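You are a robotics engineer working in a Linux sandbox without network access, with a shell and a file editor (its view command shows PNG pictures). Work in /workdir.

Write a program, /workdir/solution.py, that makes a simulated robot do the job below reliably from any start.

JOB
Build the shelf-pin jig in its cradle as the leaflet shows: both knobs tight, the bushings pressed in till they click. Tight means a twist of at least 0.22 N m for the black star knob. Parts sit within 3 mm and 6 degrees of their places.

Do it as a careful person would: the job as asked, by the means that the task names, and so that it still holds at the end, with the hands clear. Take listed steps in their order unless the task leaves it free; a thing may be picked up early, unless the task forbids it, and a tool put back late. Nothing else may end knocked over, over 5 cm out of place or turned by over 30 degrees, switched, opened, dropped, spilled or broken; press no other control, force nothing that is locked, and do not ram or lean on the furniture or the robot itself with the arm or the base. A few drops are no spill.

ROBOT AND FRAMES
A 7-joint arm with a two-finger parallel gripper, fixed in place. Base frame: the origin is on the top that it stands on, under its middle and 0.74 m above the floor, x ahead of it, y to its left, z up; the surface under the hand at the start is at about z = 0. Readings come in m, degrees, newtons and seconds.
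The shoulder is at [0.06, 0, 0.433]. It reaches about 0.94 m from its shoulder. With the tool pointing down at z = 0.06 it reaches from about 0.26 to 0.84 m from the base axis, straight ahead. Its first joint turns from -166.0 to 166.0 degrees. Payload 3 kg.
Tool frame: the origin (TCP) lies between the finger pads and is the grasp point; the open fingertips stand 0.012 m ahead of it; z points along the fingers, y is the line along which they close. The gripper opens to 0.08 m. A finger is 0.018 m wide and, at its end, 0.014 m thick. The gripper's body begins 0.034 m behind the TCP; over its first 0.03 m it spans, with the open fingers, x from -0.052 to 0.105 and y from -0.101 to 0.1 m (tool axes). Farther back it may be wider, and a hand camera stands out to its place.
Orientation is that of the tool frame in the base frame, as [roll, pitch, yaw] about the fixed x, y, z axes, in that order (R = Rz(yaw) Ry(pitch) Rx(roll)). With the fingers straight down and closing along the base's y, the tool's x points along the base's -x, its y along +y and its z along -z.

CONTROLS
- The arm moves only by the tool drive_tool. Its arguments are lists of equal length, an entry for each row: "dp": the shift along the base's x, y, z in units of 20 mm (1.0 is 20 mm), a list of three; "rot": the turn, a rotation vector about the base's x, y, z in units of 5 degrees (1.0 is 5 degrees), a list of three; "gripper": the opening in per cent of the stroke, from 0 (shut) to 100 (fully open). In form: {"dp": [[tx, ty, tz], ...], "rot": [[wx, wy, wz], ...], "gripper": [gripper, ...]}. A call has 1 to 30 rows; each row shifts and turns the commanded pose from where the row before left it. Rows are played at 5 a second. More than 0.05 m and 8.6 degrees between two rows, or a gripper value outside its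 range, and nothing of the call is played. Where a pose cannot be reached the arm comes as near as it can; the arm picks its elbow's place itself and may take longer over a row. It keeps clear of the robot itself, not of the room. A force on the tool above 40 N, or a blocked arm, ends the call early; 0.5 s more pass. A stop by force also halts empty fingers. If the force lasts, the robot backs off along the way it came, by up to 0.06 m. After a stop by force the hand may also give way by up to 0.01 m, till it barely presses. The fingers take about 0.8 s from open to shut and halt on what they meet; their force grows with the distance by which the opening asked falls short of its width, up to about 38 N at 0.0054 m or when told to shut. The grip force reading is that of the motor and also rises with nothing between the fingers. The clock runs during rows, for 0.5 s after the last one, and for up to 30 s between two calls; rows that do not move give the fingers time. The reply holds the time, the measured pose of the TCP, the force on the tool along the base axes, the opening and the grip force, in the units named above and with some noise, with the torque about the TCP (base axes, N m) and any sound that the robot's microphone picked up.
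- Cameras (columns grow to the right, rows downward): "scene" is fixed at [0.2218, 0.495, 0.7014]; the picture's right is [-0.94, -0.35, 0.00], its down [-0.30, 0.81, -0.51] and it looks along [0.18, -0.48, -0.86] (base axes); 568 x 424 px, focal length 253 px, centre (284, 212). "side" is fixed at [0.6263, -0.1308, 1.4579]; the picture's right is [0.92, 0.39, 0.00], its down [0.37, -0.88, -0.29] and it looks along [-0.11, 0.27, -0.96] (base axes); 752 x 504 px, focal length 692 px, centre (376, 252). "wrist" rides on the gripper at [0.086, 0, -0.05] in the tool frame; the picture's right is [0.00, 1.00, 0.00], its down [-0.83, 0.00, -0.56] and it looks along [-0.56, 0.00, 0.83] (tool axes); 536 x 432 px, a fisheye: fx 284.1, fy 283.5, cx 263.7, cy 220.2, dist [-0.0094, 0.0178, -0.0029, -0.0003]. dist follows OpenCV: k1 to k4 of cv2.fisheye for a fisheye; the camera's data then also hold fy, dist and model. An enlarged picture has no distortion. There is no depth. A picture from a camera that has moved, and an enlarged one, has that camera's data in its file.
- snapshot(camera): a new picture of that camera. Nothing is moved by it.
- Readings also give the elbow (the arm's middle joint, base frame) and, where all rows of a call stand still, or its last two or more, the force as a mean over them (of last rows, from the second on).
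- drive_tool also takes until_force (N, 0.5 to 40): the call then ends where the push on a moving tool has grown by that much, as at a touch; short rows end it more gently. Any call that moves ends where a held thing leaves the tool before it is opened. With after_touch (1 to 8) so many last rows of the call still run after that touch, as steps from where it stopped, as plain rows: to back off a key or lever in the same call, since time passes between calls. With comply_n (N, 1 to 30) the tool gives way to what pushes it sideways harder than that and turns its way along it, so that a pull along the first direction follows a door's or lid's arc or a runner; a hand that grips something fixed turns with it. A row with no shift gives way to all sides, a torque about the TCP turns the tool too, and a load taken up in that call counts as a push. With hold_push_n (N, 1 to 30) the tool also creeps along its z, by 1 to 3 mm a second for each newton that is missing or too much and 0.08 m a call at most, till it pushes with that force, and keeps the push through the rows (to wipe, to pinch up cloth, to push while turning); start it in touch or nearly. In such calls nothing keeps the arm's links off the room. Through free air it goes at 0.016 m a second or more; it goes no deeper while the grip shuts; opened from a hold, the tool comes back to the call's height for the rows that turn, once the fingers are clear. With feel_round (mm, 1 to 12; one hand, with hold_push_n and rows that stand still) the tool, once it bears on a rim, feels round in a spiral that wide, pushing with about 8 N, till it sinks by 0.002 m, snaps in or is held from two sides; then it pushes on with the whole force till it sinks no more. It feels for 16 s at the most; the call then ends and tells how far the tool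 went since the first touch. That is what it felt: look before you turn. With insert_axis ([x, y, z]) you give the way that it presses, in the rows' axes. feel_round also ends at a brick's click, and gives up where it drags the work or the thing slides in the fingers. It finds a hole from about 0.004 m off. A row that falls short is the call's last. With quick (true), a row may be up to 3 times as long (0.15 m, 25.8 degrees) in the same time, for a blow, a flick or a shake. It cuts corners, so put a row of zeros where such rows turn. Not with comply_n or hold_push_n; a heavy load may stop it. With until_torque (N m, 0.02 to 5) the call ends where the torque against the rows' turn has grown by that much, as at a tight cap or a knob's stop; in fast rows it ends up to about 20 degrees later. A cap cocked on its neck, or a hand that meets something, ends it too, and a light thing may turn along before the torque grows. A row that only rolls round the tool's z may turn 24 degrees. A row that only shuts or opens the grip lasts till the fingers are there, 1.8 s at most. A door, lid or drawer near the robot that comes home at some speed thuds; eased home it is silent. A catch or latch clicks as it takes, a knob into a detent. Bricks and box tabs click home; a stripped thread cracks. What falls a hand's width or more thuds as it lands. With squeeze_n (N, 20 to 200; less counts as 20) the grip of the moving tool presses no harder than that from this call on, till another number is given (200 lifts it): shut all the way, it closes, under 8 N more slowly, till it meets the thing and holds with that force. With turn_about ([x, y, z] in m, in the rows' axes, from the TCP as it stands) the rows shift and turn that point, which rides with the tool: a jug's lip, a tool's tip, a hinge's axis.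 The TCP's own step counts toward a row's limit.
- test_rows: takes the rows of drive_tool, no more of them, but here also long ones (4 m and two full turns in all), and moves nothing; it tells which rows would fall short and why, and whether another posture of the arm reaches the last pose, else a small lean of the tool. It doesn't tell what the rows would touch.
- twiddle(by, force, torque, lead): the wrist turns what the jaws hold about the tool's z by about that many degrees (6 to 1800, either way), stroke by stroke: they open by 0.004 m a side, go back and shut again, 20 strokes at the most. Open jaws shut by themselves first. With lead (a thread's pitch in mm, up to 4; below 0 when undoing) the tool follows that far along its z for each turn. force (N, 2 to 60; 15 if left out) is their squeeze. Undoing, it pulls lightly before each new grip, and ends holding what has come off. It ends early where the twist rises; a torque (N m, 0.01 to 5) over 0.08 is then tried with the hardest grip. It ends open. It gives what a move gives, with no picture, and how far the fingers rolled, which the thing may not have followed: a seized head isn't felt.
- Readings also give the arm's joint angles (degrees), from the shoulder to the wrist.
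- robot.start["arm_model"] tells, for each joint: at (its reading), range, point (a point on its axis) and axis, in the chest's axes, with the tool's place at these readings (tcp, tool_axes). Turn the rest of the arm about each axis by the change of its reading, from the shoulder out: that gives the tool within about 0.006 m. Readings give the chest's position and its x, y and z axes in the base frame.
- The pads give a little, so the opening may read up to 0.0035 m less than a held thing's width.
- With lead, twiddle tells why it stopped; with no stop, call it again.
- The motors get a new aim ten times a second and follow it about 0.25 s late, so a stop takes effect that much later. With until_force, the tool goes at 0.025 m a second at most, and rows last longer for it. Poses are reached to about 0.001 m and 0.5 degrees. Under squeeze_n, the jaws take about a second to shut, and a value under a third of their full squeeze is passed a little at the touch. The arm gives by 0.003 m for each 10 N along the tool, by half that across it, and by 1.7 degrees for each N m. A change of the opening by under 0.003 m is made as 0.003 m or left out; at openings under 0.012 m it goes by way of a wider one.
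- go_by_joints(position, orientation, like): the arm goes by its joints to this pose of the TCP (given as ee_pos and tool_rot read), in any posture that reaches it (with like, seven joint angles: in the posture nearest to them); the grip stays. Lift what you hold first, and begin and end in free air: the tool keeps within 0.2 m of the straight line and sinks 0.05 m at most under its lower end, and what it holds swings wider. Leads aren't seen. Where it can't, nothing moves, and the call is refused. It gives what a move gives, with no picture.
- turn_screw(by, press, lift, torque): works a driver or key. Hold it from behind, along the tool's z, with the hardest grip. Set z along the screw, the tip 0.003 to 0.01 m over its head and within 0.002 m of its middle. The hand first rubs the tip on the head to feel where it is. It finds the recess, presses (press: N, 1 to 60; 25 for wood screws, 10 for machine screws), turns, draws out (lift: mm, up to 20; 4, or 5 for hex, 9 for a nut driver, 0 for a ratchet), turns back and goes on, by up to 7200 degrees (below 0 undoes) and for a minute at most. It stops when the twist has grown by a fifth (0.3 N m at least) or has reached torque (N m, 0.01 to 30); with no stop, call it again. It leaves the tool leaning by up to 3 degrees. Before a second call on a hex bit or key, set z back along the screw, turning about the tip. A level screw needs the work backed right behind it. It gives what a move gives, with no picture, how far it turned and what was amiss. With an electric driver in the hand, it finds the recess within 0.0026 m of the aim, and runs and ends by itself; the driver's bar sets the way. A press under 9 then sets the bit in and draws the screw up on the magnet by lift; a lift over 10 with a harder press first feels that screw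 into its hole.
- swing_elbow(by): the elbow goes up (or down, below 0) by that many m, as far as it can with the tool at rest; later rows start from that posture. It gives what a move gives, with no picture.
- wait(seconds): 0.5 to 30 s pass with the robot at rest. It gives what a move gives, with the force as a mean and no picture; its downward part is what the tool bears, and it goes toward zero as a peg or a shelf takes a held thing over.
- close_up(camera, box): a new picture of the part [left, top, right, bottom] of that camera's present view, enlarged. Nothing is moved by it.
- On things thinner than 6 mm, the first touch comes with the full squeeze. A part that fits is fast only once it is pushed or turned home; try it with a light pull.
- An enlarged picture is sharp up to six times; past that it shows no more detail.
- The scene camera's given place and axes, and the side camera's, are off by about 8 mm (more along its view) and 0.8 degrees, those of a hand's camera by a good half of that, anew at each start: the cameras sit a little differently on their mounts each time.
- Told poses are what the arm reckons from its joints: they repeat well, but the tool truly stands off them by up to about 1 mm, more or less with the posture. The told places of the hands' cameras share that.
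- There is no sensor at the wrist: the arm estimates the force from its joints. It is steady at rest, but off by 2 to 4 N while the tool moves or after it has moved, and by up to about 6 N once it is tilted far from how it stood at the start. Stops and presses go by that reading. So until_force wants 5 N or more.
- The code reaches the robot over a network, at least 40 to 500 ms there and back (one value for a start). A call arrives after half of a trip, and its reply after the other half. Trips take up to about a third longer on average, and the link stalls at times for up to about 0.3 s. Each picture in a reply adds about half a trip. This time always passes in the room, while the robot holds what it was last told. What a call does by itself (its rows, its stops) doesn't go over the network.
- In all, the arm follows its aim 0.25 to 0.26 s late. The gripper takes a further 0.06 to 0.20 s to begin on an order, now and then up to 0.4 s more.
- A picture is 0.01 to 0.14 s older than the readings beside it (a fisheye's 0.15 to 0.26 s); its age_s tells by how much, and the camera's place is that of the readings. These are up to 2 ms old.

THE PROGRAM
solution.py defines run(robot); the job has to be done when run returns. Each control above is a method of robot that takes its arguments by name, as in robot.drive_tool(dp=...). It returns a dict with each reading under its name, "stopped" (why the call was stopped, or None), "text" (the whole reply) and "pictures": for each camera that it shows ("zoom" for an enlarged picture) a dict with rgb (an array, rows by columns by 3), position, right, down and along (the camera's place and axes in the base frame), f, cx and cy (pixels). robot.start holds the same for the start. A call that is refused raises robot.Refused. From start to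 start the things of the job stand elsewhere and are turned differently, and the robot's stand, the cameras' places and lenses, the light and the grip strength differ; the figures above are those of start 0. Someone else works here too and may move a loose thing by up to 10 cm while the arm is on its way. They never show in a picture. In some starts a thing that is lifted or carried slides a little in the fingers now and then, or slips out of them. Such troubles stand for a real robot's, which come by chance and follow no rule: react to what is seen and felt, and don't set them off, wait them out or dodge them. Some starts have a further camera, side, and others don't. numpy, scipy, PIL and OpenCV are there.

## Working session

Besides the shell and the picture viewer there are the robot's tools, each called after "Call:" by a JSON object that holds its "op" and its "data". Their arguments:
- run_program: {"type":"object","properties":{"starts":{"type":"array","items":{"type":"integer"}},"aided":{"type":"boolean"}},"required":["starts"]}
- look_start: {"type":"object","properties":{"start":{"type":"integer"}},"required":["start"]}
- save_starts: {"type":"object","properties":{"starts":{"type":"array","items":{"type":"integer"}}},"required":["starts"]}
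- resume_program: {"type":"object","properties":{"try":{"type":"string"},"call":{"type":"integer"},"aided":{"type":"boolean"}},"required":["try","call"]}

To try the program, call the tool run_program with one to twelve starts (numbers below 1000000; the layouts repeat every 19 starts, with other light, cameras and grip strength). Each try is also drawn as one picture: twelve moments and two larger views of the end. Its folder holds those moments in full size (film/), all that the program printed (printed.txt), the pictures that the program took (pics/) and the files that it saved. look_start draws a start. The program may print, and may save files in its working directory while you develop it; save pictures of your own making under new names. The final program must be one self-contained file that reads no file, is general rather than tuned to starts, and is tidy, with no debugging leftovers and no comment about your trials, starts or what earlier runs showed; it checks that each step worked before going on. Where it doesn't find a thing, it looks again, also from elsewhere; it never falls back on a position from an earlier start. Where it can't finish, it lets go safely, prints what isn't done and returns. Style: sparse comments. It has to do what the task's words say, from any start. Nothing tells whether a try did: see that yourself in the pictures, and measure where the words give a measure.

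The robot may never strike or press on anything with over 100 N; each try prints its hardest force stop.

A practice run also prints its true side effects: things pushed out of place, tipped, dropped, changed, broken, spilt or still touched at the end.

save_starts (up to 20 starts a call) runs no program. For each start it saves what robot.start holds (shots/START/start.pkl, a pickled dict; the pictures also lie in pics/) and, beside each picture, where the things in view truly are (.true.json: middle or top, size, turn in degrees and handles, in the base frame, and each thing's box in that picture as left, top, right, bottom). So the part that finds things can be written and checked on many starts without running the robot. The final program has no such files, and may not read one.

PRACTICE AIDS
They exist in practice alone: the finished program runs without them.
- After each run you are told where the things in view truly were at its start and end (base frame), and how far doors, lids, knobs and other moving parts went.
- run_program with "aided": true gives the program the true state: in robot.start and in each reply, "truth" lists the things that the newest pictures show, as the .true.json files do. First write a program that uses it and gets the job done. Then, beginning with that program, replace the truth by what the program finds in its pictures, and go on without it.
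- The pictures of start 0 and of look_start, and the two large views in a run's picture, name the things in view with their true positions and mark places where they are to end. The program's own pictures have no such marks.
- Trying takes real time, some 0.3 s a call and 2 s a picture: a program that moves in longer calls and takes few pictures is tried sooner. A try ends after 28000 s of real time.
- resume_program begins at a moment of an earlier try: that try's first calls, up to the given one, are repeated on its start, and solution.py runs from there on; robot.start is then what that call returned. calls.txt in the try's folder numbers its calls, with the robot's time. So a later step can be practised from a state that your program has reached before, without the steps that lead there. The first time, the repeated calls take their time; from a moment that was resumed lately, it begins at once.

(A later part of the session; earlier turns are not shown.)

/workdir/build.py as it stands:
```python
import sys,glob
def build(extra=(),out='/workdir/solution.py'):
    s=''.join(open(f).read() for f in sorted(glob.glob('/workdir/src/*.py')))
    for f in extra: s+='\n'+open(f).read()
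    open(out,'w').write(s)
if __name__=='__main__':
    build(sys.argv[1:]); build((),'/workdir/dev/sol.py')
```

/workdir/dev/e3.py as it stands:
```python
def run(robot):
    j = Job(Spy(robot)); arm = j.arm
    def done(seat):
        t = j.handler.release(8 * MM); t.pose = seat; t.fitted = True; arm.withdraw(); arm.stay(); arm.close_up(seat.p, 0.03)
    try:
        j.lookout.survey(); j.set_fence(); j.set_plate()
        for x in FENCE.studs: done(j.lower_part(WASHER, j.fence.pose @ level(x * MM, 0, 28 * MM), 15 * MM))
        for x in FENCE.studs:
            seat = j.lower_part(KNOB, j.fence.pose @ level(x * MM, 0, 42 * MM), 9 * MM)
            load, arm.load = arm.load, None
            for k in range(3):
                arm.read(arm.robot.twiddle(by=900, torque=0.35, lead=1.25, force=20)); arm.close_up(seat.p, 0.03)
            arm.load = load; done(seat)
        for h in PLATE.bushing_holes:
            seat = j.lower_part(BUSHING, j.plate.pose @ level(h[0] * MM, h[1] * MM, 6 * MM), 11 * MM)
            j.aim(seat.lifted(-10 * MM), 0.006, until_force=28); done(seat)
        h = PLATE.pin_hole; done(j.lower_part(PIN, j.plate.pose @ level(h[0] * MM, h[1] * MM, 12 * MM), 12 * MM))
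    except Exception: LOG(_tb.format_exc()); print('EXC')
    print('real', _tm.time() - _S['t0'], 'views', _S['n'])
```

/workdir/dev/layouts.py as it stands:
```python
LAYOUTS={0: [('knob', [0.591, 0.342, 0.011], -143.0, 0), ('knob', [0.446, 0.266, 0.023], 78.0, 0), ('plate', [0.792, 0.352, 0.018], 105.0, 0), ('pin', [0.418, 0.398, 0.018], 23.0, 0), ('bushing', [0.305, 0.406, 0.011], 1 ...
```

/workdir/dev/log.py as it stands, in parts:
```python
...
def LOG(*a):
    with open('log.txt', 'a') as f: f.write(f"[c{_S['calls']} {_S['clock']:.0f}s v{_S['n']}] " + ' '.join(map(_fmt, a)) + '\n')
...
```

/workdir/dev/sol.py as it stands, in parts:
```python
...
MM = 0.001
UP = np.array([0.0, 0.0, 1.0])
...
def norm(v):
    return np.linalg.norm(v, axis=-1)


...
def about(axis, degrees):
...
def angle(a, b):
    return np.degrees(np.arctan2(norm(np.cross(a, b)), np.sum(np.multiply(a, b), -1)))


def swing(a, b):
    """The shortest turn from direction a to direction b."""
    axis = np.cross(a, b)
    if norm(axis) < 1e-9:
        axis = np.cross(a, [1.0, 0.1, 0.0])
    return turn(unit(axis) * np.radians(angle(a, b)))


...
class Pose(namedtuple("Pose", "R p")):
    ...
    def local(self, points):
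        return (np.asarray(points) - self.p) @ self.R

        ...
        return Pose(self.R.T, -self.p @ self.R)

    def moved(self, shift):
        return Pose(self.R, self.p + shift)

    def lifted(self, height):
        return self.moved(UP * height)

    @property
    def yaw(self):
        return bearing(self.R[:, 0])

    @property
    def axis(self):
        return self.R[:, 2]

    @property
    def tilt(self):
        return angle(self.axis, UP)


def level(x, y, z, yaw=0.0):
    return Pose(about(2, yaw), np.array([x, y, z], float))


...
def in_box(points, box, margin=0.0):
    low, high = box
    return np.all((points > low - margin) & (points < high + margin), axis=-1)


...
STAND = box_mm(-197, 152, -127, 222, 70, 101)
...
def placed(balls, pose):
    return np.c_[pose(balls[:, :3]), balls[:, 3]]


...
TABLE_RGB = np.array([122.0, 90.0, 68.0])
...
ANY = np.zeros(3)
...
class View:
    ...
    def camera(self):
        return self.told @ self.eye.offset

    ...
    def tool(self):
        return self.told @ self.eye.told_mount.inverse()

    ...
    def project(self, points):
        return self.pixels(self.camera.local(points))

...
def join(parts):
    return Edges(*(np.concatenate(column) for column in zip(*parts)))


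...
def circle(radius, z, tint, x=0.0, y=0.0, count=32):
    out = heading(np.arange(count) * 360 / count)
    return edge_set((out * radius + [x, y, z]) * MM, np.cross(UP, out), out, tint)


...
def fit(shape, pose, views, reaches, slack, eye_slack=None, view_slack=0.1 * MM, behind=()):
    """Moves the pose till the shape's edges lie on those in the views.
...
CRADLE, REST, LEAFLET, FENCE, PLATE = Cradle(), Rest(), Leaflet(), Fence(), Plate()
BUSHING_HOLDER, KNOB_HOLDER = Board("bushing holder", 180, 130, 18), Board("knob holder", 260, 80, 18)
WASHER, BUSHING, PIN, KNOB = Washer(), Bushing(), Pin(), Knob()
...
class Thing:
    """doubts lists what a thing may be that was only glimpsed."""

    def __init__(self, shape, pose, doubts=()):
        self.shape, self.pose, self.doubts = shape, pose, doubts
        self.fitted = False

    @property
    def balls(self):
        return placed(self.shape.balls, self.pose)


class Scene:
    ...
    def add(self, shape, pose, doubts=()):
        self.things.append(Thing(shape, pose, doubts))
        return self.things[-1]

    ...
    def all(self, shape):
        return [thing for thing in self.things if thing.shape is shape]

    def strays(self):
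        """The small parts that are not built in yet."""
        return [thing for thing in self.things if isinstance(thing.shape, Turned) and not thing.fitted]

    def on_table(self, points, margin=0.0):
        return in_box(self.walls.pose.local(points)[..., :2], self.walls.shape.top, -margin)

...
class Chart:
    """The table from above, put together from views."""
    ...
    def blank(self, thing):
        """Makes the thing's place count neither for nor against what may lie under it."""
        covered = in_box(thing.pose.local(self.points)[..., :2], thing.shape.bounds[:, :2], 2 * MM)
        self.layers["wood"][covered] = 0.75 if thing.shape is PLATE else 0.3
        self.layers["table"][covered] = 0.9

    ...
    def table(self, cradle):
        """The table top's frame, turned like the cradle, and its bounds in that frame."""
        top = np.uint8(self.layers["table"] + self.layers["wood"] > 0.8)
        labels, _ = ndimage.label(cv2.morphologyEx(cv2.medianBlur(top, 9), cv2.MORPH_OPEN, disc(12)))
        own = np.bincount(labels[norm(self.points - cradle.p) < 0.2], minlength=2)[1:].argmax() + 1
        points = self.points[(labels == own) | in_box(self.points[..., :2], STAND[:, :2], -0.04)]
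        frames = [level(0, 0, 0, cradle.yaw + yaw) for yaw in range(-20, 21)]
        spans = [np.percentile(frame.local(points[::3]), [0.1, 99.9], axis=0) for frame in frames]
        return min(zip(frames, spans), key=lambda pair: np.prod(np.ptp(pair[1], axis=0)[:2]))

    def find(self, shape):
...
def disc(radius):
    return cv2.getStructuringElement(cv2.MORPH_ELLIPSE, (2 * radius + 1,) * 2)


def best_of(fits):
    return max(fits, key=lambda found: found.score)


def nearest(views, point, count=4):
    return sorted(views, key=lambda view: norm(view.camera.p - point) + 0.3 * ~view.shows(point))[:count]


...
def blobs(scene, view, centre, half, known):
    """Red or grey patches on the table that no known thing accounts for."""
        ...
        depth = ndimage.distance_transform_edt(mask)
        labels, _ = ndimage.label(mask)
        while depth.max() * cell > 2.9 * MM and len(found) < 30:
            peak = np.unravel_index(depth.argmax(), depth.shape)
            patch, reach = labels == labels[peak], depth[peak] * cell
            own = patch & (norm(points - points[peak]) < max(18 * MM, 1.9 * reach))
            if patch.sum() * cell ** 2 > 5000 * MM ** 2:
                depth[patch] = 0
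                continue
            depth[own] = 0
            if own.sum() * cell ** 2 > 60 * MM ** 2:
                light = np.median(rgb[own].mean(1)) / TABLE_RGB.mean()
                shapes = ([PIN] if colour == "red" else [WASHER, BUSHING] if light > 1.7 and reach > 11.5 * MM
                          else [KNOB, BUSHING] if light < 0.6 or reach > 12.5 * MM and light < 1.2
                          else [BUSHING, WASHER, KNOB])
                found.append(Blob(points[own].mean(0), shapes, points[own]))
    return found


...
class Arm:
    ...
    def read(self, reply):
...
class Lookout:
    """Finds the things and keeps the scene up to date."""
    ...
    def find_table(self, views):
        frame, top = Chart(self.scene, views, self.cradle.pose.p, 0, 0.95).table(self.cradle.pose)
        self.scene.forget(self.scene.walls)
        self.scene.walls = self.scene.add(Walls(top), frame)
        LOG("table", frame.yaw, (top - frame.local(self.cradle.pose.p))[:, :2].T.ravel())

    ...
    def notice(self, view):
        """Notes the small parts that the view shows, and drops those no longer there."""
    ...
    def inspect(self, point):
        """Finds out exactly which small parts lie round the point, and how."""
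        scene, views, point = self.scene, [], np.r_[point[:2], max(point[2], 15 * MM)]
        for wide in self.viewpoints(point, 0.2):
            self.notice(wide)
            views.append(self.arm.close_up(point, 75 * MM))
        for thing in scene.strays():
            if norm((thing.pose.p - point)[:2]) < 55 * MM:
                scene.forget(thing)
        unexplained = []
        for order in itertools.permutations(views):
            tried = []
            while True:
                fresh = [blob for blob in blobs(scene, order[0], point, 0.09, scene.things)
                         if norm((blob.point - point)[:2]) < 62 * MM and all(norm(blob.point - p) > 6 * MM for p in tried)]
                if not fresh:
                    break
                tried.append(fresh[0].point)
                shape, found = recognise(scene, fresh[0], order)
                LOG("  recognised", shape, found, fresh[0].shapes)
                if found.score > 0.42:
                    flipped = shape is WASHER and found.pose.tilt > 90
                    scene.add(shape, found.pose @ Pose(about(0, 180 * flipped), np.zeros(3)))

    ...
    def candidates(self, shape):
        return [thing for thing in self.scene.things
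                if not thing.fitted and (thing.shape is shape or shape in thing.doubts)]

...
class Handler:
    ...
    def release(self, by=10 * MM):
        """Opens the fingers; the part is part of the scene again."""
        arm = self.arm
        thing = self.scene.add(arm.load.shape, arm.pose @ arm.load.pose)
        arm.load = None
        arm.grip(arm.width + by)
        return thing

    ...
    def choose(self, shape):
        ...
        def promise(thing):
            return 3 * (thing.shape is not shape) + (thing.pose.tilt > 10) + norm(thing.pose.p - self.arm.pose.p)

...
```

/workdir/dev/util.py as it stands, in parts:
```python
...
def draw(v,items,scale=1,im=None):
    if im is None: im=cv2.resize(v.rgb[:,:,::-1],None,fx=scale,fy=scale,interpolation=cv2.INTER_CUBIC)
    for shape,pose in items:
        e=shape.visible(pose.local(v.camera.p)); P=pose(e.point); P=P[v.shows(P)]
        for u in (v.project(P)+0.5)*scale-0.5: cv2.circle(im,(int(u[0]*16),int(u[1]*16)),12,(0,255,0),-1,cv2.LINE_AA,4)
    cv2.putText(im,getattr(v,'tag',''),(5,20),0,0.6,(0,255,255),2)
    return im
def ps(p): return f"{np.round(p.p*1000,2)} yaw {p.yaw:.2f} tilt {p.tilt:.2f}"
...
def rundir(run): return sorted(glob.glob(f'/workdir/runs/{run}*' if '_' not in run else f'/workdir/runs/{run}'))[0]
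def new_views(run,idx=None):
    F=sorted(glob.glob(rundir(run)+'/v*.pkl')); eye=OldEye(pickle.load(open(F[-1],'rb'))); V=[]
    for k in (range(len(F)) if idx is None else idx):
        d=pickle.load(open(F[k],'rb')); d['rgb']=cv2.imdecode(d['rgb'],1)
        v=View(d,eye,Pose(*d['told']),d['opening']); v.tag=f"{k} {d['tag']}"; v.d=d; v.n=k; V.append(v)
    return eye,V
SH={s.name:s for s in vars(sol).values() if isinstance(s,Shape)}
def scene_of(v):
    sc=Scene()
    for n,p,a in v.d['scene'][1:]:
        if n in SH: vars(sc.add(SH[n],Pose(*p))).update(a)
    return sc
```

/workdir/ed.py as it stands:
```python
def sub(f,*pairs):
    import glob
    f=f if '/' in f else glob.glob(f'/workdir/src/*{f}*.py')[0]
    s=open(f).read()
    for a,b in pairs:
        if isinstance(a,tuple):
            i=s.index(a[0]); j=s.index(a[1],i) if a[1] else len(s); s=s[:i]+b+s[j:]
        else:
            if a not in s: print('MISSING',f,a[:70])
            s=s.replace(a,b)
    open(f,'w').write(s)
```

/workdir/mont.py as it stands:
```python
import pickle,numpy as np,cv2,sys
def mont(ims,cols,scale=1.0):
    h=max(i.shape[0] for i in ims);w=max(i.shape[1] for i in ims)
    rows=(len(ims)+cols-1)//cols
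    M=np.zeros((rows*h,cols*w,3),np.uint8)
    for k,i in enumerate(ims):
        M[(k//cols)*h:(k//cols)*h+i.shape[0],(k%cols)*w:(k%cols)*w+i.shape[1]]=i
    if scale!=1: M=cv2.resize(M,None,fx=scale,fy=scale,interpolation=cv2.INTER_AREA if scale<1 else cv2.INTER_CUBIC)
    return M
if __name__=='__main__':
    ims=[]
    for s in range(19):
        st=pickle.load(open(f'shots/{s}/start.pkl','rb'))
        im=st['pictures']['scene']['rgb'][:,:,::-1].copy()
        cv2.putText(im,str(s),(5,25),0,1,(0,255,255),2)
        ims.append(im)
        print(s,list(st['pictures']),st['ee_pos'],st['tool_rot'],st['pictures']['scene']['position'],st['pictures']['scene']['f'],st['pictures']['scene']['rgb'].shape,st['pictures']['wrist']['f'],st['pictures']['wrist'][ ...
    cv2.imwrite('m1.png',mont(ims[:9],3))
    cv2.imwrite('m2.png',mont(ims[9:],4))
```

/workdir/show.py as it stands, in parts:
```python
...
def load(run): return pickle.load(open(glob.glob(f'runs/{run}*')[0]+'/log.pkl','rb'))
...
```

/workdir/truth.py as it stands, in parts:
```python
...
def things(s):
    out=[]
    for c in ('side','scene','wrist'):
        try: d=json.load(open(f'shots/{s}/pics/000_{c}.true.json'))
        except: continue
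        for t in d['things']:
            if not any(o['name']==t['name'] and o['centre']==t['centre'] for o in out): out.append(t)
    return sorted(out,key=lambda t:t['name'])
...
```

```bash
cd /workdir && python3 - <<'EOF'
from ed import sub
sub('g_survey',(("        self.find_table(views)\n        chart = Chart(","    def find_table"),'''        self.map_things(views)

    def map_things(self, views):
        leaflet = self.scene.all(LEAFLET)[0]
        leaflet.pose = fit(LEAFLET, leaflet.pose, nearest(views, leaflet.pose.p), [14, 6, 3], [15, 15, 0, 0, 0, 3]).pose
        self.find_table(views)
        chart = Chart(self.scene, views, self.cradle.pose.p, 15 * MM)
        chart.blank(self.cradle)
        for shape in (BUSHING_HOLDER, KNOB_HOLDER, FENCE, PLATE, REST):
            found = chart.find(shape)
            LOG(shape.name, found)
            if found.score > (0.25 if shape is REST else 0.4):
                chart.blank(self.scene.add(shape, found.pose))
        for view in views:
            self.notice(view)
        LOG("noticed", self.scene.strays())

'''))
sub('e_scene',(("        return best_of(fit(shape, pose, nearest(","def disc"),'''        if shape in (FENCE, PLATE):
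            poses, slack = [pose.lifted(rise) for pose in poses for rise in (0, 12 * MM)], [25, 25, 6, 3, 3, 5]
        return best_of(fit(shape, pose, nearest(self.views, pose.p), [14, 6, 3], slack, view_slack=2 * MM,
                           behind=self.scene.all(PLATE) * (shape is REST)) for pose in poses)


'''),("    def find(self, shape):\n","    def find(self, shape):\n        slack = [25, 25, 0, 0, 0, 5]\n"))
EOF
cat > dev/t6.py <<'EOF'
from util import *
import time
from layouts import LAYOUTS
exec(open('/workdir/dev/log.py').read().split('def LOG')[0])
sol.LOG=lambda *a: (print(*map(_fmt,a)) if a[0] not in ('gone','noticed') else None)
run,n=sys.argv[1],int(sys.argv[2])
eye,V=new_views(run,range(n+1))
sc0=scene_of(V[-1]); W=[v for v in V[:n] if v.dist is not None]
class A: load=None; scene=Scene(); carried=lambda s:[]
a=A(); lo=Lookout(a)
a.scene.add(LEAFLET,sc0.all(LEAFLET)[0].pose); lo.cradle=a.scene.add(CRADLE,sc0.all(CRADLE)[0].pose)
print(ps(a.scene.all(LEAFLET)[0].pose)); t=time.time()
lo.map_things(W); print(ps(a.scene.all(LEAFLET)[0].pose),time.time()-t)
T=LAYOUTS[int(run.split('start')[1])%19]
hit=set()
for t in a.scene.strays():
    k=min(range(len(T)),key=lambda k:norm((T[k][1]-t.pose.p)[:2])); d=norm((T[k][1]-t.pose.p)[:2])*1000
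    if d<20: hit.add(k)
    print('  ',[s.name[0] for s in t.doubts],np.round(t.pose.p[:2]*1000),(T[k][0],round(d)) if d<20 else 'FALSE')
print('missed',[T[k][0] for k in range(len(T)) if k not in hit and T[k][0] not in('plate','fence')])
EOF
cd dev && python3 t6.py 013_start18 21; grep -h "noticed" ../runs/012_*/log.txt ../runs/011*/log.txt | cut -c1-30
```

```text
[605.83  -5.31   0.  ] yaw -133.00 tilt 0.00
table -130.5 [-0.65  0.65 -0.46  0.47]
bushing holder [569.23 285.13   0.  ] yaw 139.56 tilt 0.0 score 0.94
knob holder [ 260.84 -164.8     0.  ] yaw 144.74 tilt 0.0 score 0.94
fence [436.06   0.32  17.64] yaw 54.23 tilt 0.4 score 0.73
guide plate [ 171.33 -259.92   18.95] yaw -26.75 tilt 1.2 score 0.69
plate rest [ 171.16 -259.46    0.  ] yaw 153.26 tilt 0.0 score 0.65
[604.84 -12.13   0.  ] yaw -133.48 tilt 0.00 13.6649751663208
   ['b', 'w', 'k'] [ 340. -223.] ('washer', 4)
   ['b', 'w', 'k'] [ 294. -191.] ('washer', 5)
   ['k', 'b'] [120. -19.] FALSE
   ['b', 'w', 'k'] [613. 106.] ('bushing', 4)
   ['k', 'b'] [392.  69.] ('knob', 4)
   ['i'] [699. 173.] ('pin', 9)
   ['b', 'w', 'k'] [336. 131.] ('bushing', 1)
   ['k', 'b'] [230. 132.] ('knob', 9)
   ['b', 'w', 'k'] [442. 245.] ('bushing', 4)
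   ['b', 'w', 'k'] [334. 200.] ('bushing', 3)
   ['b', 'w', 'k'] [ 495. -112.] FALSE
   ['b', 'w', 'k'] [ 474. -133.] FALSE
   ['b', 'w', 'k'] [529. -75.] FALSE
   ['k', 'b'] [114.  19.] FALSE
   ['k', 'b'] [111.  52.] FALSE
   ['b', 'w', 'k'] [ 88. 391.] FALSE
   ['b', 'w', 'k'] [322. 624.] FALSE
   ['b', 'w', 'k'] [262. 579.] FALSE
   ['b', 'w', 'k'] [323. 655.] FALSE
   ['b', 'w', 'k'] [687. 355.] ('bushing', 0)
   ['b', 'w', 'k'] [-313. -115.] FALSE
   ['b', 'w', 'k'] [-300.  -71.] FALSE
   ['k', 'b'] [107. -54.] FALSE
missed []
```

```bash
cd /workdir/dev && cat >> t6.py <<'EOF'
if len(sys.argv)>3:
    ims=[]
    for v in W:
        known=[t for t in a.scene.things if t not in a.scene.strays()]
        for b in blobs(a.scene,v,v.camera.p,min(0.45,1.6*v.camera.p[2]),known):
            if norm(v.camera.p-b.point)<0.6 and angle(v.camera.p-b.point,UP)<57:
                k=min(range(len(T)),key=lambda k:norm((T[k][1]-b.point)[:2])); d=norm((T[k][1]-b.point)[:2])*1000
                if d>20:
                    u=v.project(b.point); im=cv2.getRectSubPix(v.rgb[:,:,::-1].copy(),(60,60),tuple(map(float,u))); im=cv2.resize(im,(150,150),interpolation=cv2.INTER_CUBIC)
                    cv2.putText(im,f"{v.n} {b.point[0]*1000:.0f},{b.point[1]*1000:.0f}",(2,12),0,0.45,(0,255,255),1); cv2.circle(im,(75,75),2,(0,255,0),-1); ims.append(im)
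    cv2.imwrite('/workdir/m1.png',mont(ims[:40],8))
EOF
python3 t6.py 013_start18 21 x >/dev/null
```

```text
(no output)
```

View /workdir/m1.png

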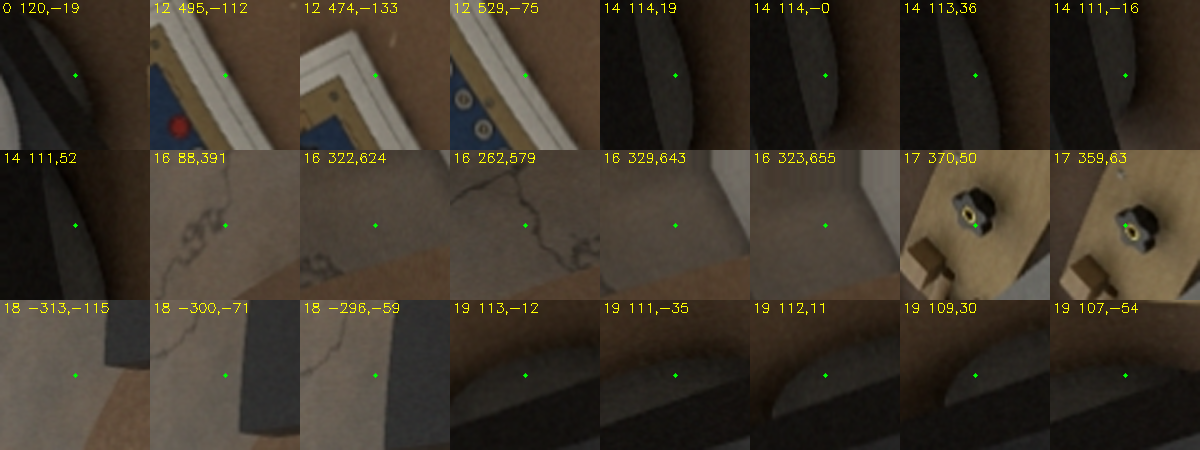

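```bash
cd /workdir/dev && cat > t7.py <<'EOF'
from util import *
ims=[]
for run,n in (('013_start18',21),('012_start3',0),('012_start4',0),('012_start17',0),('011_start12',0)):
    if not n: n=int([l for l in open(rundir(run)+'/log.txt') if 'table' in l][-1].split(']')[0].split('v')[1])
    eye,V=new_views(run,range(n+1)); sc=scene_of(V[-1]); W=[v for v in V[:n] if v.dist is not None]
    cr=sc.all(CRADLE)[0].pose
    c=Chart(sc,W,cr.p,0,0.95); fr,top=c.table(cr)
    print(run,fr.yaw-cr.yaw,(top-fr.local(cr.p))[:,:2].T.ravel(), 'base',fr.local(np.zeros(3))-fr.local(cr.p))
    im=np.uint8(255*np.clip(np.stack([c.layers['wood'],c.layers['table'],c.layers['table']],-1),0,1)).copy()
    P=fr([[top[i,0],top[j,1],0] for i,j in((0,0),(1,0),(1,1),(0,1))])
    cv2.polylines(im,[np.int32((P[:,:2]-c.points[0,0,:2])/c.CELL)],True,(0,0,255),2)
    ims.append(im)
cv2.imwrite('/workdir/m1.png',mont(ims,5,0.6))
EOF
python3 t7.py
```

```text
013_start18 0.0 [-0.65  0.65 -0.46  0.47] base [ 0.32 -0.25  0.  ]
012_start3 -1.0 [-0.64  0.69 -0.48  0.47] base [ 0.48 -0.27  0.  ]
012_start4 0.0 [-0.65  0.69 -0.38  0.47] base [-0.43 -0.19  0.  ]
012_start17 -3.000000000000014 [-0.66  0.55 -0.41  0.4 ] base [ 0.46 -0.25  0.  ]
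011_start12 -1.0 [-0.65  0.69 -0.48  0.46] base [ 0.49 -0.27  0.  ]
```

View /workdir/m1.png

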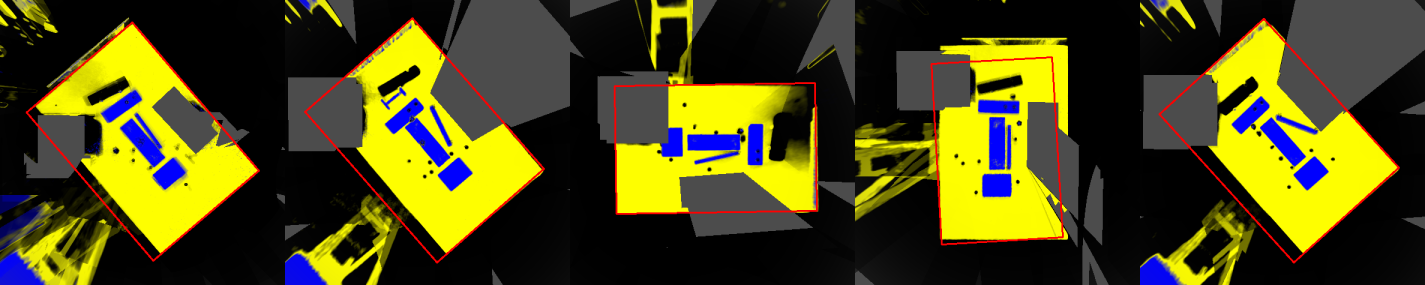

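```bash
cd /workdir && python3 - <<'EOF'
from ed import sub
sub('e_scene',('self.layers["table"] + self.layers["wood"] > 0.8','self.layers["table"] + self.layers["wood"] + self.layers["blue"] > 0.8'),
('in_box(self.points[..., :2], STAND[:, :2], -0.04)','(norm(self.points) < 0.1)'),
('cylinders = [(0, 0, 105, 0, 70), (-160, 180, 40, 100, 900), (-10, 0, 100, 100, 230), (60, 0, 80, 100, 330),\n                 (60, 0, 125, 330, 500)]',
 'cylinders = [(0, 0, 125, 0, 25), (0, 0, 105, 0, 70), (-160, 180, 40, 100, 900), (-10, 0, 100, 100, 230),\n                 (60, 0, 80, 100, 330), (60, 0, 125, 330, 500)]\n    marks = [np.r_[circle(128, 0, ANY).point, circle(128, 25, ANY).point]]'),
('name, marks = "stand", ()','name = "stand"'))
sub('d_shapes',('in_box(crossing, self.bounds, 8 * MM) | in_box(points, self.bounds, 6 * MM)','in_box(crossing, self.bounds, 0.012) | in_box(points, self.bounds, 0.008)'))
sub('e_z_parts',('''            if own.sum() * cell ** 2 > 60 * MM ** 2:
''','''            ring = cv2.dilate(np.uint8(own), disc(6)) > cv2.dilate(np.uint8(own), disc(3))
            if own.sum() * cell ** 2 > 60 * MM ** 2 and np.mean(kind[colour][ring] > 0.12) < 0.42:
'''),('''                light = np.median(rgb[own].mean(1)) / TABLE_RGB.mean()
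''','''                light = np.median(rgb[own].mean(1)) / TABLE_RGB.mean()
                LOG("blob", points[own].mean(0), light, reach, np.median(np.log((rgb[own][:,0]+8)/(rgb[own][:,2]+8))), np.median(rgb[ring].mean(1)) / TABLE_RGB.mean(), kind["wood"][ring].mean())
'''))
EOF
cd dev && python3 - <<'EOF'
s=open('t6.py').read()
s=s.replace("sol.LOG=lambda *a: (print(*map(_fmt,a)) if a[0] not in ('gone','noticed') else None)","B=[]\nsol.LOG=lambda *a: (B.append(a[1:]) if a[0]=='blob' else print(*map(_fmt,a)) if a[0] in ('table',) else None)")
s=s.replace("run,n=sys.argv[1],int(sys.argv[2])","run=sys.argv[1]; n=int([l for l in open(rundir(run)+'/log.txt') if '] table' in l][-1].split(']')[0].split('v')[1])")
s=s.replace("    print('  ',[s.name[0] for s in t.doubts],np.round(t.pose.p[:2]*1000),(T[k][0],round(d)) if d<20 else 'FALSE')","    print(''.join(s.name[0] for s in t.doubts)+':'+(T[k][0] if d<20 else f'FALSE{np.round(t.pose.p[:2]*1000)}'),end=' ')")
s=s.replace("if len(sys.argv)>3:","""G={}
for p,*f in B:
    k=min(range(len(T)),key=lambda k:norm((T[k][1]-p)[:2]))
    if norm((T[k][1]-p)[:2])<0.02: G.setdefault(T[k][0],[]).append(f)
for k,f in G.items():
    if k!='pin': print('   ',k,len(f),*np.percentile(np.array(f)*[1,1000,1,1,1],[0,50,100],axis=0).T)
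if len(sys.argv)>2:""")
open('t6.py','w').write(s)
EOF
for r in 013_start18 012_start3 012_start4 012_start17 011_start12; do python3 t6.py $r; done
```

```text
[605.83  -5.31   0.  ] yaw -133.00 tilt 0.00
table -134.5 [-0.67  0.66 -0.67  0.51]
[604.84 -12.13   0.  ] yaw -133.48 tilt 0.00 12.903850078582764
bwk:washer bwk:washer bwk:bushing kb:knob i:pin bwk:bushing kb:knob bwk:bushing bwk:bushing bwk:bushing kb:FALSE[ 297. -704.] missed []
    washer 22 [1.98 2.11 2.42] [ 4.5  10.87 11.72] [0.16 0.2  0.22] [1.43 1.55 1.76] [0.83 1.   1.  ]
    bushing 45 [0.98 1.26 2.42] [ 4.5   9.49 10.5 ] [0.07 0.14 0.17] [0.69 0.8  0.99] [0.   0.01 0.19]
    knob 41 [0.26 0.43 0.94] [ 3.    4.5  13.83] [0.14 0.18 0.24] [0.28 0.66 1.56] [0.02 0.21 1.  ]
[679.42   5.43   0.  ] yaw -130.98 tilt 0.00
table -115.2 [-0.69  0.76 -0.82  1.16]
[680.29   4.05   0.  ] yaw -131.23 tilt 0.00 7.616114377975464
i:pin wb:bushing bwk:washer bwk:washer bwk:bushing bwk:bushing bwk:bushing bwk:bushing bwk:knob kb:knob missed []
    bushing 18 [1.05 1.35 2.08] [ 9.49 10.28 12.09] [0.04 0.11 0.16] [0.74 0.86 0.96] [0.   0.   0.06]
    washer 5 [2.06 2.17 2.39] [10.92 11.42 11.72] [0.19 0.21 0.21] [1.61 1.76 1.86] [0.99 1.   1.  ]
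    knob 10 [0.43 0.71 0.86] [ 3.    4.37 13.42] [0.16 0.22 0.27] [0.66 1.23 1.46] [0.62 0.8  0.85]
[421.53 401.95   0.  ] yaw -4.38 tilt 0.00
table 7.168 [-0.8   0.73 -0.42  0.63]
[421.59 404.14   0.  ] yaw -3.92 tilt 0.00 7.26761531829834
i:pin bwk:bushing bwk:bushing bwk:bushing bwk:bushing missed ['knob', 'knob', 'bushing', 'washer', 'washer']
    knob 8 [0.44 0.56 0.94] [ 3.35  7.57 12.9 ] [0.13 0.16 0.18] [0.94 1.   1.2 ] [0.06 0.18 0.21]
    bushing 17 [0.85 1.52 2.11] [ 4.24 10.06 10.61] [0.11 0.13 0.19] [0.62 1.   1.32] [0.   0.03 0.28]
[476.78 387.77   0.  ] yaw -89.16 tilt 0.00
table -95.34 [-0.67  0.66 -0.63  0.53]
[476.17 388.73   0.  ] yaw -88.85 tilt 0.00 9.002602815628052
i:pin kb:knob bwk:washer bwk:washer kb:knob bwk:bushing missed ['bushing', 'bushing', 'bushing', 'bushing']
    knob 21 [0.33 0.47 0.67] [ 3.    6.36 12.9 ] [0.11 0.14 0.25] [0.54 0.77 0.87] [0.   0.12 0.16]
    washer 14 [1.89 2.12 2.24] [ 8.49 10.71 11.42] [0.2  0.21 0.22] [1.39 1.54 1.7 ] [0.98 1.   1.  ]
    bushing 6 [1.17 1.24 1.3 ] [8.75 8.87 9.12] [0.15 0.17 0.18] [0.77 0.93 1.  ] [0.   0.   0.01]
[640.31 -58.36   0.  ] yaw -132.88 tilt 0.00
table -117.2 [-0.68  0.79 -0.8   1.24]
[639.29 -61.16   0.  ] yaw -133.35 tilt 0.00 7.291910409927368
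i:pin bwk:bushing bwk:bushing bwk:bushing kb:knob bwk:bushing kb:knob bwk:washer missed ['bushing', 'washer']
    bushing 16 [0.97 1.38 1.96] [ 6.36  9.24 11.42] [0.12 0.14 0.21] [0.69 0.89 1.  ] [0.   0.   0.04]
    washer 3 [1.9  1.95 2.12] [10.5  10.5  10.61] [0.22 0.22 0.22] [1.52 1.54 1.65] [0.99 1.   1.  ]
    knob 9 [0.37 0.39 0.6 ] [ 3.    6.   10.61] [0.12 0.22 0.23] [0.5  0.53 0.83] [0.   0.18 0.39]
```

```bash
cd /workdir && python3 - <<'EOF'
from ed import sub
sub('e_scene',('self.layers["table"] + self.layers["wood"] + self.layers["blue"] > 0.8','self.layers["table"] + self.layers["wood"] > 0.8'),
(("        labels, _ = ndimage.label(cv2.morphologyEx(cv2.medianBlur","        own = np.bincount"),'''        top = cv2.morphologyEx(cv2.medianBlur(top, 9), cv2.MORPH_OPEN, disc(12))
        labels = top * ndimage.label(cv2.dilate(top, disc(11)))[0]
'''),
('"""doubts lists what a thing may be that was only glimpsed."""','"""guesses lists what a thing that was only glimpsed looked like each time."""'),
('doubts','guesses'),
('''    @property
    def balls(self):
        return placed(self.shape.balls, self.pose)
''','''    @property
    def balls(self):
        return placed(self.shape.balls, self.pose)

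    def chance(self, shape):
        """How likely it is to be such a part."""
        if self.guesses and {shape, self.shape} <= {WASHER, BUSHING, KNOB}:
            return (self.guesses.count(shape) + 0.1) / (len(self.guesses) + 0.3)
        return float(self.shape is shape)
'''))
sub('e_z_parts',(('                LOG("blob"','                found.append(Blob'),'''                shapes = ([PIN] if colour == "red" else [WASHER, BUSHING] if light > 1.8
                          else [KNOB, BUSHING] if light < 0.85 or reach > 12.5 * MM else [BUSHING, KNOB, WASHER])
'''))
sub('g_survey',('''                continue
            if norm(camera - blob.point) < 0.6 and angle(camera - blob.point, UP) < 57:
                scene.add(blob.shapes[0], level(*blob.point[:2], 15 * MM), blob.shapes)''','''                if match.guesses:
                    match.guesses.append(blob.shapes[0])
            elif norm(camera - blob.point) < 0.6 and angle(camera - blob.point, UP) < 57:
                scene.add(blob.shapes[0], level(*blob.point[:2], 15 * MM), blob.shapes[:1])'''),
('''        return [thing for thing in self.scene.things
                if not thing.fitted and (thing.shape is shape or shape in thing.doubts)]''','''        return [thing for thing in self.scene.things if thing.chance(shape) and not thing.fitted]'''),
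("        unexplained = []\n",""),
("        for order in itertools.permutations(views):\n","        for order in itertools.permutations(views) if views else ():\n"))
sub('h_handling',('3 * (thing.shape is not shape) + (thing.pose.tilt > 10)','-4 * thing.chance(shape) + (thing.pose.tilt > 10)'),('doubts','guesses'))
sub('i_job',('doubts','guesses'))
EOF
cd dev; sed -i 's/t.doubts)/t.guesses)/; s/^eye,V=new_views(run,range(n+1))/eye,V=new_views(run,range(n+1) if run[:3]>"012" else None); n=len(V)-1/' t6.py;  for r in 013_start18 012_start3 012_start4 012_start17 011_start12; do python3 t6.py $r | grep -v yaw; done
```

```text
table -130.5 [-0.65  0.65 -0.39  0.47]
wwwwwwwwww:washer wwwwwwwwwwww:washer bbbbbbwbbb:bushing kkkkkkkkkkkkkbbkkkkk:knob iiiiiiiiiiiii:pin bbbbbbbwbbb:bushing kkkkkkkkkkkkkkkkkkk:knob bbbbbbwwb:bushing bbbbbbbbbb:bushing b:bushing missed []
table -130.3 [-0.65  0.69 -0.39  0.47]
iiiiiiiiiiiiiiiiii:pin wbbbbbbwbbbbb:bushing wwwwwwwwwwww:washer wbbbbbbbbbbbbb:bushing bbwbwbbbbbbb:bushing bbbbbbbbbbb:bushing bbbbbwbbb:bushing kkkkkkkkkkkkkkkkkkkkkkkk:knob kkkkkkkkkkkkkkkkkkkkkkkkkk:knob k:FALSE[ -39. -201.] bbk:FALSE[ 208. -410.] k:FALSE[ 438. -601.] b:FALSE[809. 174.] b:FALSE[ 146. -374.] w:washer ww:washer missed []
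table -0.1868 [-0.65  0.67 -0.39  0.47]
iiiiiiiiiiiiiiiiiiiiiiiiiiii:pin bbbbbbbwwb:bushing wwwwbbbwbbb:bushing bbbkbbk:bushing bbbwbbbbwbbbwwb:bushing kkkkkkkkkkkkkkk:knob kkkkbkkkkkkkkkbkk:knob wwwwwwwwww:washer bbbbbbwb:bushing wwwwww:washer b:FALSE[1081.  471.] kb:FALSE[1081.  590.] bb:FALSE[1081.   15.] b:FALSE[1072.  -19.] missed []
table -90.01 [-0.65  0.66 -0.39  0.47]
iiiiiiiiiiiiiiiiiiiiii:pin kkkkkkkkkkkkkkkkkkkkkkkkb:knob wwwwwwwwwwwwbwww:washer wwwwwwwwwwwwwww:washer kkkkkkkkkkkkkkkk:knob bbbbbbwbwbwb:bushing wbbbwbbb:bushing wbbbwbb:bushing bbbbbb:bushing bwb:bushing bb:FALSE[ 180. -198.] bb:FALSE[ 363. -194.] bb:FALSE[ 397. -194.] bb:FALSE[ 326. -195.] bb:FALSE[ 433. -195.] missed []
table -131.4 [-0.65  0.68 -0.39  0.47]
iiiiiiiiiiiiiiii:pin wwwwkbbbbbbb:bushing bbbbbbbb:bushing bbbwbbbbbbbbb:bushing kkkkkkkkkkkkkkk:knob bbbbkbkbbbb:bushing kkkkkkkkkkkkkkkkkkkkkkk:knob wwwwwbbwwwwb:washer wbwbwwwwb:washer bbkbbb:bushing k:FALSE[ -35. -193.] kk:FALSE[  49. -264.] kkk:FALSE[ 215. -411.] kbk:FALSE[ 192. -391.] kk:FALSE[ 427. -602.] bb:FALSE[771.  96.] bb:FALSE[ 170. -351.] bb:FALSE[ 136. -321.] missed []
```

```bash
cd /workdir && python3 - <<'EOF'
from ed import sub
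sub('e_scene',('(len(self.guesses) + 0.3)','(len(self.guesses) + 2)'))
sub('e_z_parts',('scene.on_table(points, 10 * MM)','scene.on_table(points, 35 * MM)'))
sub('h_handling',('''        arm.load = Thing(shape, held.moved([0, -held(UP * shape.grip_height)[1], 0]))
''','''        arm.load = Thing(shape, squared(shape, held))
'''),
('def round_grasps(thing):','''def squared(shape, held):
    """A part's pose in the tool's frame once the pads have closed on it."""
    side = held.axis if isinstance(shape, Turned) else held.R[:, 1]
    axes = swing(side, side * ([0, 1, 0] if abs(side[1]) > 0.7 else [1, 0, 1])) @ held.R
    return Pose(axes, held(UP * shape.grip_height) * [1, 0, 1] - axes[:, 2] * shape.grip_height)


def round_grasps(thing):'''),
(("        tool = view.tool\n        starts = [tool @","    def release("),'''        view.told = arm.eye.told_mount
        starts = [Pose(about(1, pitch), UP * slide * MM) @ arm.load.pose
                  for pitch in ((0, 12, -12, 25, -25) if small else (0, 4, -4)) for slide in (0, 4)]
        rough = best_of(fit(shape, start, [view], [4, 2, 1], [2, 0.1, 2, small, 4, 8 * small], view_slack=0)
                        for start in starts)
        found = fit(shape, rough.pose, [view], [1, 0.7, 0.5], [1, 0.1, 1, small / 4, 4, 4 * small], view_slack=0)
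        LOG("in hand", found, found.pose.axis, arm.width / MM)
        if found.score > 0.3:
            arm.load.pose = found.pose

'''))
EOF
python3 build.py dev/log.py dev/e3.py
```

```text
(no output)
```

Call:
{"op": "run_program", "data": {"starts": [18]}}

```text
start 18: the program ran to its end; ended at 554 s after 293 calls; force stops 0; side effects: none; picture: runs/014_start18/film.png
truly, at the start (base frame, m): studded maple fence middle [0.435, 0.002, 0.027], turned 55.0 degrees; blue guide plate middle [0.171, -0.259, 0.018], turned -26.0 degrees; red index pin middle [0.691, 0.175, 0.018], turned -50.0 degrees; white nylon washer middle [0.299, -0.19, 0.029], turned -125.0 degrees; white nylon washer middle [0.344, -0.221, 0.029], turned -125.0 degrees; steel drill bushing middle [0.609, 0.106, 0.011], turned 113.0 degrees; steel drill bushing middle [0.332, 0.198, 0.011], turned -103.0 degrees; steel drill bushing middle [0.687, 0.355, 0.011], turned -133.0 degrees; steel drill bushing middle [0.335, 0.131, 0.011], turned 31.0 degrees; steel drill bushing middle [0.439, 0.243, 0.011], turned -52.0 degrees; black star knob middle [0.222, 0.13, 0.011], turned -152.0 degrees; black star knob middle [0.389, 0.068, 0.023], turned 4.0 degrees; knob holder middle [0.262, -0.164, 0.017], turned -125.0 degrees; jig leaflet middle [0.676, -0.071, 0.133], turned -133.0 degrees; plate rest middle [0.171, -0.259, 0.006], turned -116.0 degrees
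truly, at the end (base frame, m): studded maple fence middle [0.408, 0.067, 0.039], turned 50.0 degrees; blue guide plate middle [0.395, 0.079, 0.044], turned -130.0 degrees; red index pin middle [0.691, 0.175, 0.018], turned -50.0 degrees; white nylon washer middle [0.298, 0.282, 0.011], turned 141.0 degrees; white nylon washer middle [0.333, -0.022, 0.053], turned -103.0 degrees; steel drill bushing middle [0.609, 0.106, 0.011], turned 113.0 degrees; steel drill bushing middle [0.332, 0.198, 0.011], turned -103.0 degrees; steel drill bushing middle [0.687, 0.355, 0.011], turned -133.0 degrees; steel drill bushing middle [0.335, 0.131, 0.011], turned 31.0 degrees; steel drill bushing middle [0.439, 0.243, 0.011], turned -52.0 degrees; black star knob middle [0.484, 0.157, 0.067], turned -108.0 degrees; black star knob middle [0.225, 0.423, 0.011], turned 83.0 degrees; bushing holder middle [0.568, 0.286, 0.009], turned -130.0 degrees
EXC
real 527.2054591178894 views 84
```

```bash
cd /workdir && grep -v "noticed\|gone" runs/014_start18/log.txt | tail -n +26 | cut -c1-210
```

```text
[c112 169s v34]   aim [0.02 0.24 0.01] [-0.12 -0.29  0.29] [-1.7  1.6 -0.4]
[c113 171s v34]    drive_tool {'until_force': 10} [409.1  67.   41.6] F [-0.4  0.5 -0.6] w 21.9 stopped in row 7: the force on the tool changed by as much as was aske 
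[c113 171s v34]   aim [-0.41  0.34  6.31] [-0.14 -0.15  0.29] [-0.4  0.5 -0.6]
[c125 184s v38] located fence [409.02  68.02  25.55] yaw 49.43 tilt 0.9 score 0.65
[c125 184s v38] fence in cradle [-0.43 17.64 25.72] yaw -0.08 tilt 0.9
[c135 197s v42] located guide plate [ 171.16 -260.38   18.34] yaw -26.78 tilt 1.0 score 0.66
[c139 204s v42] grasp guide plate [ 171.16 -260.38   18.34] yaw -26.78 tilt 1.0 tool [ 171.11 -260.49   25.34] yaw 153.22 tilt 179.0 [ -27.5   26.7  -20.1  156.6   99.1   10.  -117.8]
[c141 205s v43] last look [ 171.09 -259.42   18.66] yaw -26.84 tilt 1.0 score 0.65
[c143 210s v43] gripped 57.9 [-0.24 -0.33  6.53] yaw 179.94 tilt 179.7
[c147 214s v44] in hand [-0.02  0.05  6.12] yaw 180.00 tilt 180.0 score 0.58 [-0. -0. -1.] 57.9
[c152 223s v44] bring [395.32  79.78  53.12] yaw 49.43 tilt 180.0 [  -8.5    9.8   16.3  163.6  -21.4    7.6 -200.7]
[c154 224s v45] in hand [-0.03  0.04  6.09] yaw 180.00 tilt 180.0 score 0.57 [-0. -0. -1.] 57.9
[c155 226s v45]   aim [ 0.16  0.03 -0.09] [ 0.08  0.06 -0.13] [ 1.1  0.1 -1.1]
[c156 227s v45]   aim [-0.22 -0.3  -0.49] [-0.25 -0.18  0.27] [-0.1  1.2 -1.8]
[c157 231s v45]   aim [0.78 0.01 3.21] [-0.11 -0.17  0.17] [-1.1 -1.9  5.6]
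[c168 242s v49] located guide plate [396.01  78.67  44.24] yaw -130.46 tilt 0.2 score 0.62
[c168 242s v49] plate on fence [  0.37 -16.81  19.24] yaw 0.11 tilt 0.2
[c177 251s v53]   recognised washer [ 298.61 -190.1    29.27] yaw 11.85 tilt 0.5 score 0.85 [washer; bushing]
[c177 251s v53]   recognised washer [ 343.66 -221.97   29.41] yaw 16.85 tilt 0.3 score 0.86 [washer; bushing]
[c180 259s v53] grasp washer [ 298.61 -190.1    29.27] yaw 11.85 tilt 0.5 tool [ 298.61 -190.1    36.77] yaw -159.15 tilt 180.0 [-40.9  20.7   8.  166.6  22.2  -7.8 -76.4]
[c182 260s v54] last look [ 298.55 -189.72   29.4 ] yaw 11.85 tilt 0.5 score 0.84
[c184 265s v54] gripped 21 [-0.32 -0.15  7.5 ] yaw -170.85 tilt 179.5
[c188 268s v55] in hand [-2.54  0.09  8.64] yaw -168.74 tilt 177.2@9 score 0.47 [ 0.05  0.01 -1.  ] 21
[c191 272s v55] bring [484.02 156.45  64.75] yaw -149.30 tilt 177.2@-159 [ 22.9  21.9  -2.1 142.9   2.8  18.  -12.2]
[c192 274s v55]   aim [-0.43  0.06 -0.25] [0.03 0.02 0.19] [ 0.6 -1.2  1.3]
[c194 274s v56] in hand [-2.5   0.14  9.35] yaw -168.96 tilt 177.6@165 score 0.46 [-0.04  0.01 -1.  ] 21
[c196 276s v57]   aim [ 0.23 -0.11 -0.33] [-0.09 -0.11 -0.15] [-0.9 -0.3 -0.3]
[c197 278s v57]    drive_tool {'until_force': 6} [483.7 156.2  75.9] F [ 0.5 -0.2 -1.1] w 21 stopped in row 5: the force on the tool changed by as much as was aske 
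[c197 278s v57]   aim [ 0.31  0.19 14.66] [-0.14 -0.02 -0.05] [ 0.5 -0.2 -1.1]
[c210 289s v62]   recognised washer [ 344.41 -221.26   29.48] yaw 124.85 tilt 0.7 score 0.82 [washer; bushing]
[c213 294s v62] grasp washer [ 344.41 -221.26   29.48] yaw 124.85 tilt 0.7 tool [ 344.41 -221.26   36.98] yaw 178.85 tilt 180.0 [-38.6  22.2  -0.5 158.6  -5.3  -0.8 -32.5]
[c215 295s v63] last look [ 344.   -220.8    29.54] yaw 124.85 tilt 0.7 score 0.84
[c217 299s v63] gripped 21 [ 0.52 -0.55  7.85] yaw 53.95 tilt 179.1
[c221 303s v64] in hand [-1.25  0.14  8.89] yaw 55.52 tilt 178.0@32 score 0.53 [ 0.03  0.02 -1.  ] 21
[c225 309s v64] bring [331.4  -22.16  64.92] yaw -165.04 tilt 178.0@163 [  22.2   25.2  -39.3  150.8 -125.   -19.4   96.7]
[c226 310s v64]   aim [-0.2   0.58  0.78] [0.13 0.03 0.04] [-1.4  0.7 -0.9]
[c228 311s v65] in hand [-0.73  0.24  8.51] yaw 55.20 tilt 178.1 score 0.57 [ 0.03  0.02 -1.  ] 21
[c230 313s v66]   aim [-0.13  0.32 -0.72] [ 0.14  0.21 -0.14] [0.3 1.2 1.8]
[c231 314s v66]    drive_tool {'until_force': 6} [332.4 -22.3  76.5] F [-0.7  1.   0.1] w 21 stopped in row 4: the force on the tool changed by as much as was aske 
[c231 314s v66]   aim [ 0.48 -0.17 15.98] [ 0.16  0.11 -0.14] [-0.7  1.   0.1]
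[c244 327s v71]   recognised knob [222.91 130.25  11.17] yaw -8.18 tilt 0.2 score 0.68 [knob; bushing]
[c247 333s v71] grasp knob [222.91 130.25  11.17] yaw -8.18 tilt 0.2 tool [222.91 130.23  21.67] yaw 9.82 tilt 180.0 [  -2.8   26.3   18.5  161.6 -128.8   10.7  -46.4]
[c249 334s v72] last look [223.7  130.43  11.24] yaw -8.15 tilt 0.2 score 0.66
[c251 338s v72] gripped 33.3 [0.78 0.18 9.56] yaw 18.25 tilt 179.6
[c256 344s v73] in hand [ 0.89 -0.18  9.7 ] yaw 16.71 tilt 178.2 score 0.55 [ 0.   -0.03 -1.  ] 33.3
[c260 350s v73] bring [484.98 158.34  79.68] yaw -68.86 tilt 178.2 [ 11.9  19.4   6.6 145.9 -10.   13.3 -83.4]
[c261 352s v73]   aim [-0.74  0.18  0.02] [ 0.08 -0.21 -0.14] [-0.4 -0.2  0.3]
[c263 353s v74] in hand [ 0.91 -0.27  9.72] yaw 17.41 tilt 178.9 score 0.56 [ 0.   -0.02 -1.  ] 33.3
[c265 355s v75]   aim [1.12 0.75 2.28] [ 0.11 -0.02  0.06] [1.4 2.  5.3]
[c266 356s v75]    drive_tool {'until_force': 6} [486.5 159.4  92. ] F [1.9 0.2 2.4] w 33.3 stopped in row 3: the force on the tool changed by as much as was aske 
[c266 356s v75]   aim [ 1.5   1.04 16.28] [0.08 0.07 0.06] [1.9 0.2 2.4]
[c267 410s v75]    twiddle {'by': 900, 'torque': 0.35, 'lead': 1.25, 'force': 20} [485.3 158.3  90.4] F [-0.1 -0.3 -0.5] w 52.2  [fingers rolled: 900.0; strokes: 6]
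[c269 472s v76]    twiddle {'by': 900, 'torque': 0.35, 'lead': 1.25, 'force': 20} [483.5 156.9  87.1] F [-0.9  1.2 -0.5] w 51  [fingers rolled: 900.0; strokes: 6]
[c271 531s v77]    twiddle {'by': 900, 'torque': 0.35, 'lead': 1.25, 'force': 20} [484.2 157.9  84.7] F [ 0.5  0.5 -1. ] w 50.7 the twist at the wrist rose to the torque asked for [fingers rolled: 552.0; stroke
[c285 543s v83]   recognised knob [319.56 420.68  11.25] yaw 84.17 tilt 0.3 score 0.74 [knob; bushing]
[c288 547s v83] grasp knob [319.56 420.68  11.25] yaw 84.17 tilt 0.3 tool [319.58 420.7   21.75] yaw -113.83 tilt 180.0 [ 57.9  33.5   0.2 134.   -1.4  12.7  -6.5]
[c290 548s v84] last look [319.19 420.06  11.34] yaw 84.22 tilt 0.3 score 0.67
[c292 553s v84] gripped 0 [-0.55  0.5  10.26] yaw 162.18 tilt 179.4
[c293 554s v84] Traceback (most recent call last):
  File "solution.py", line 1783, in run
    seat = j.lower_part(KNOB, j.fence.pose @ level(x * MM, 0, 42 * MM), 9 * MM)
  File "solution.py", line 1715, in lower_part
    self.handler.fetch(shape)
    ~~~~~~~~~~~~~~~~~~^^^^^^^
  File "solution.py", line 1631, in fetch
    self.take(self.choose(shape))
    ~~~~~~~~~^^^^^^^^^^^^^^^^^^^^
  File "solution.py", line 1539, in take
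    raise Trouble(f"the fingers missed the {shape.name}")
<run_path>.Trouble: the fingers missed the knob
```

```bash
cd /workdir/dev && cat > sv.py <<'EOF'
# sv.py run idx,idx,... [cols] [scale] [nodraw]
from util import *
run=sys.argv[1]; idx=[int(k) for k in sys.argv[2].split(',')]
cols=int(sys.argv[3]) if len(sys.argv)>3 else 3; sc=float(sys.argv[4]) if len(sys.argv)>4 else 0.6
eye,V=new_views(run,idx); ims=[]
for v in V:
    items=[] if len(sys.argv)>5 else [(t.shape,t.pose) for t in scene_of(v).things[1:] if norm(t.pose.p-v.camera.p)<0.4 and not getattr(t,'guesses',0)]
    if v.d.get('load') and len(sys.argv)<=5: items.append((SH[v.d['load'][0]],v.tool@Pose(*v.d['load'][1])))
    im=draw(v,items); k=800*sc/max(im.shape[:2]); ims.append(cv2.resize(im,None,fx=k,fy=k,interpolation=cv2.INTER_AREA if k<1 else cv2.INTER_CUBIC))
cv2.imwrite('/workdir/m1.png',mont(ims,cols))
EOF
python3 sv.py 014_start18 54,56,57,65,66,75 3 0.62
```

```text
(no output)
```

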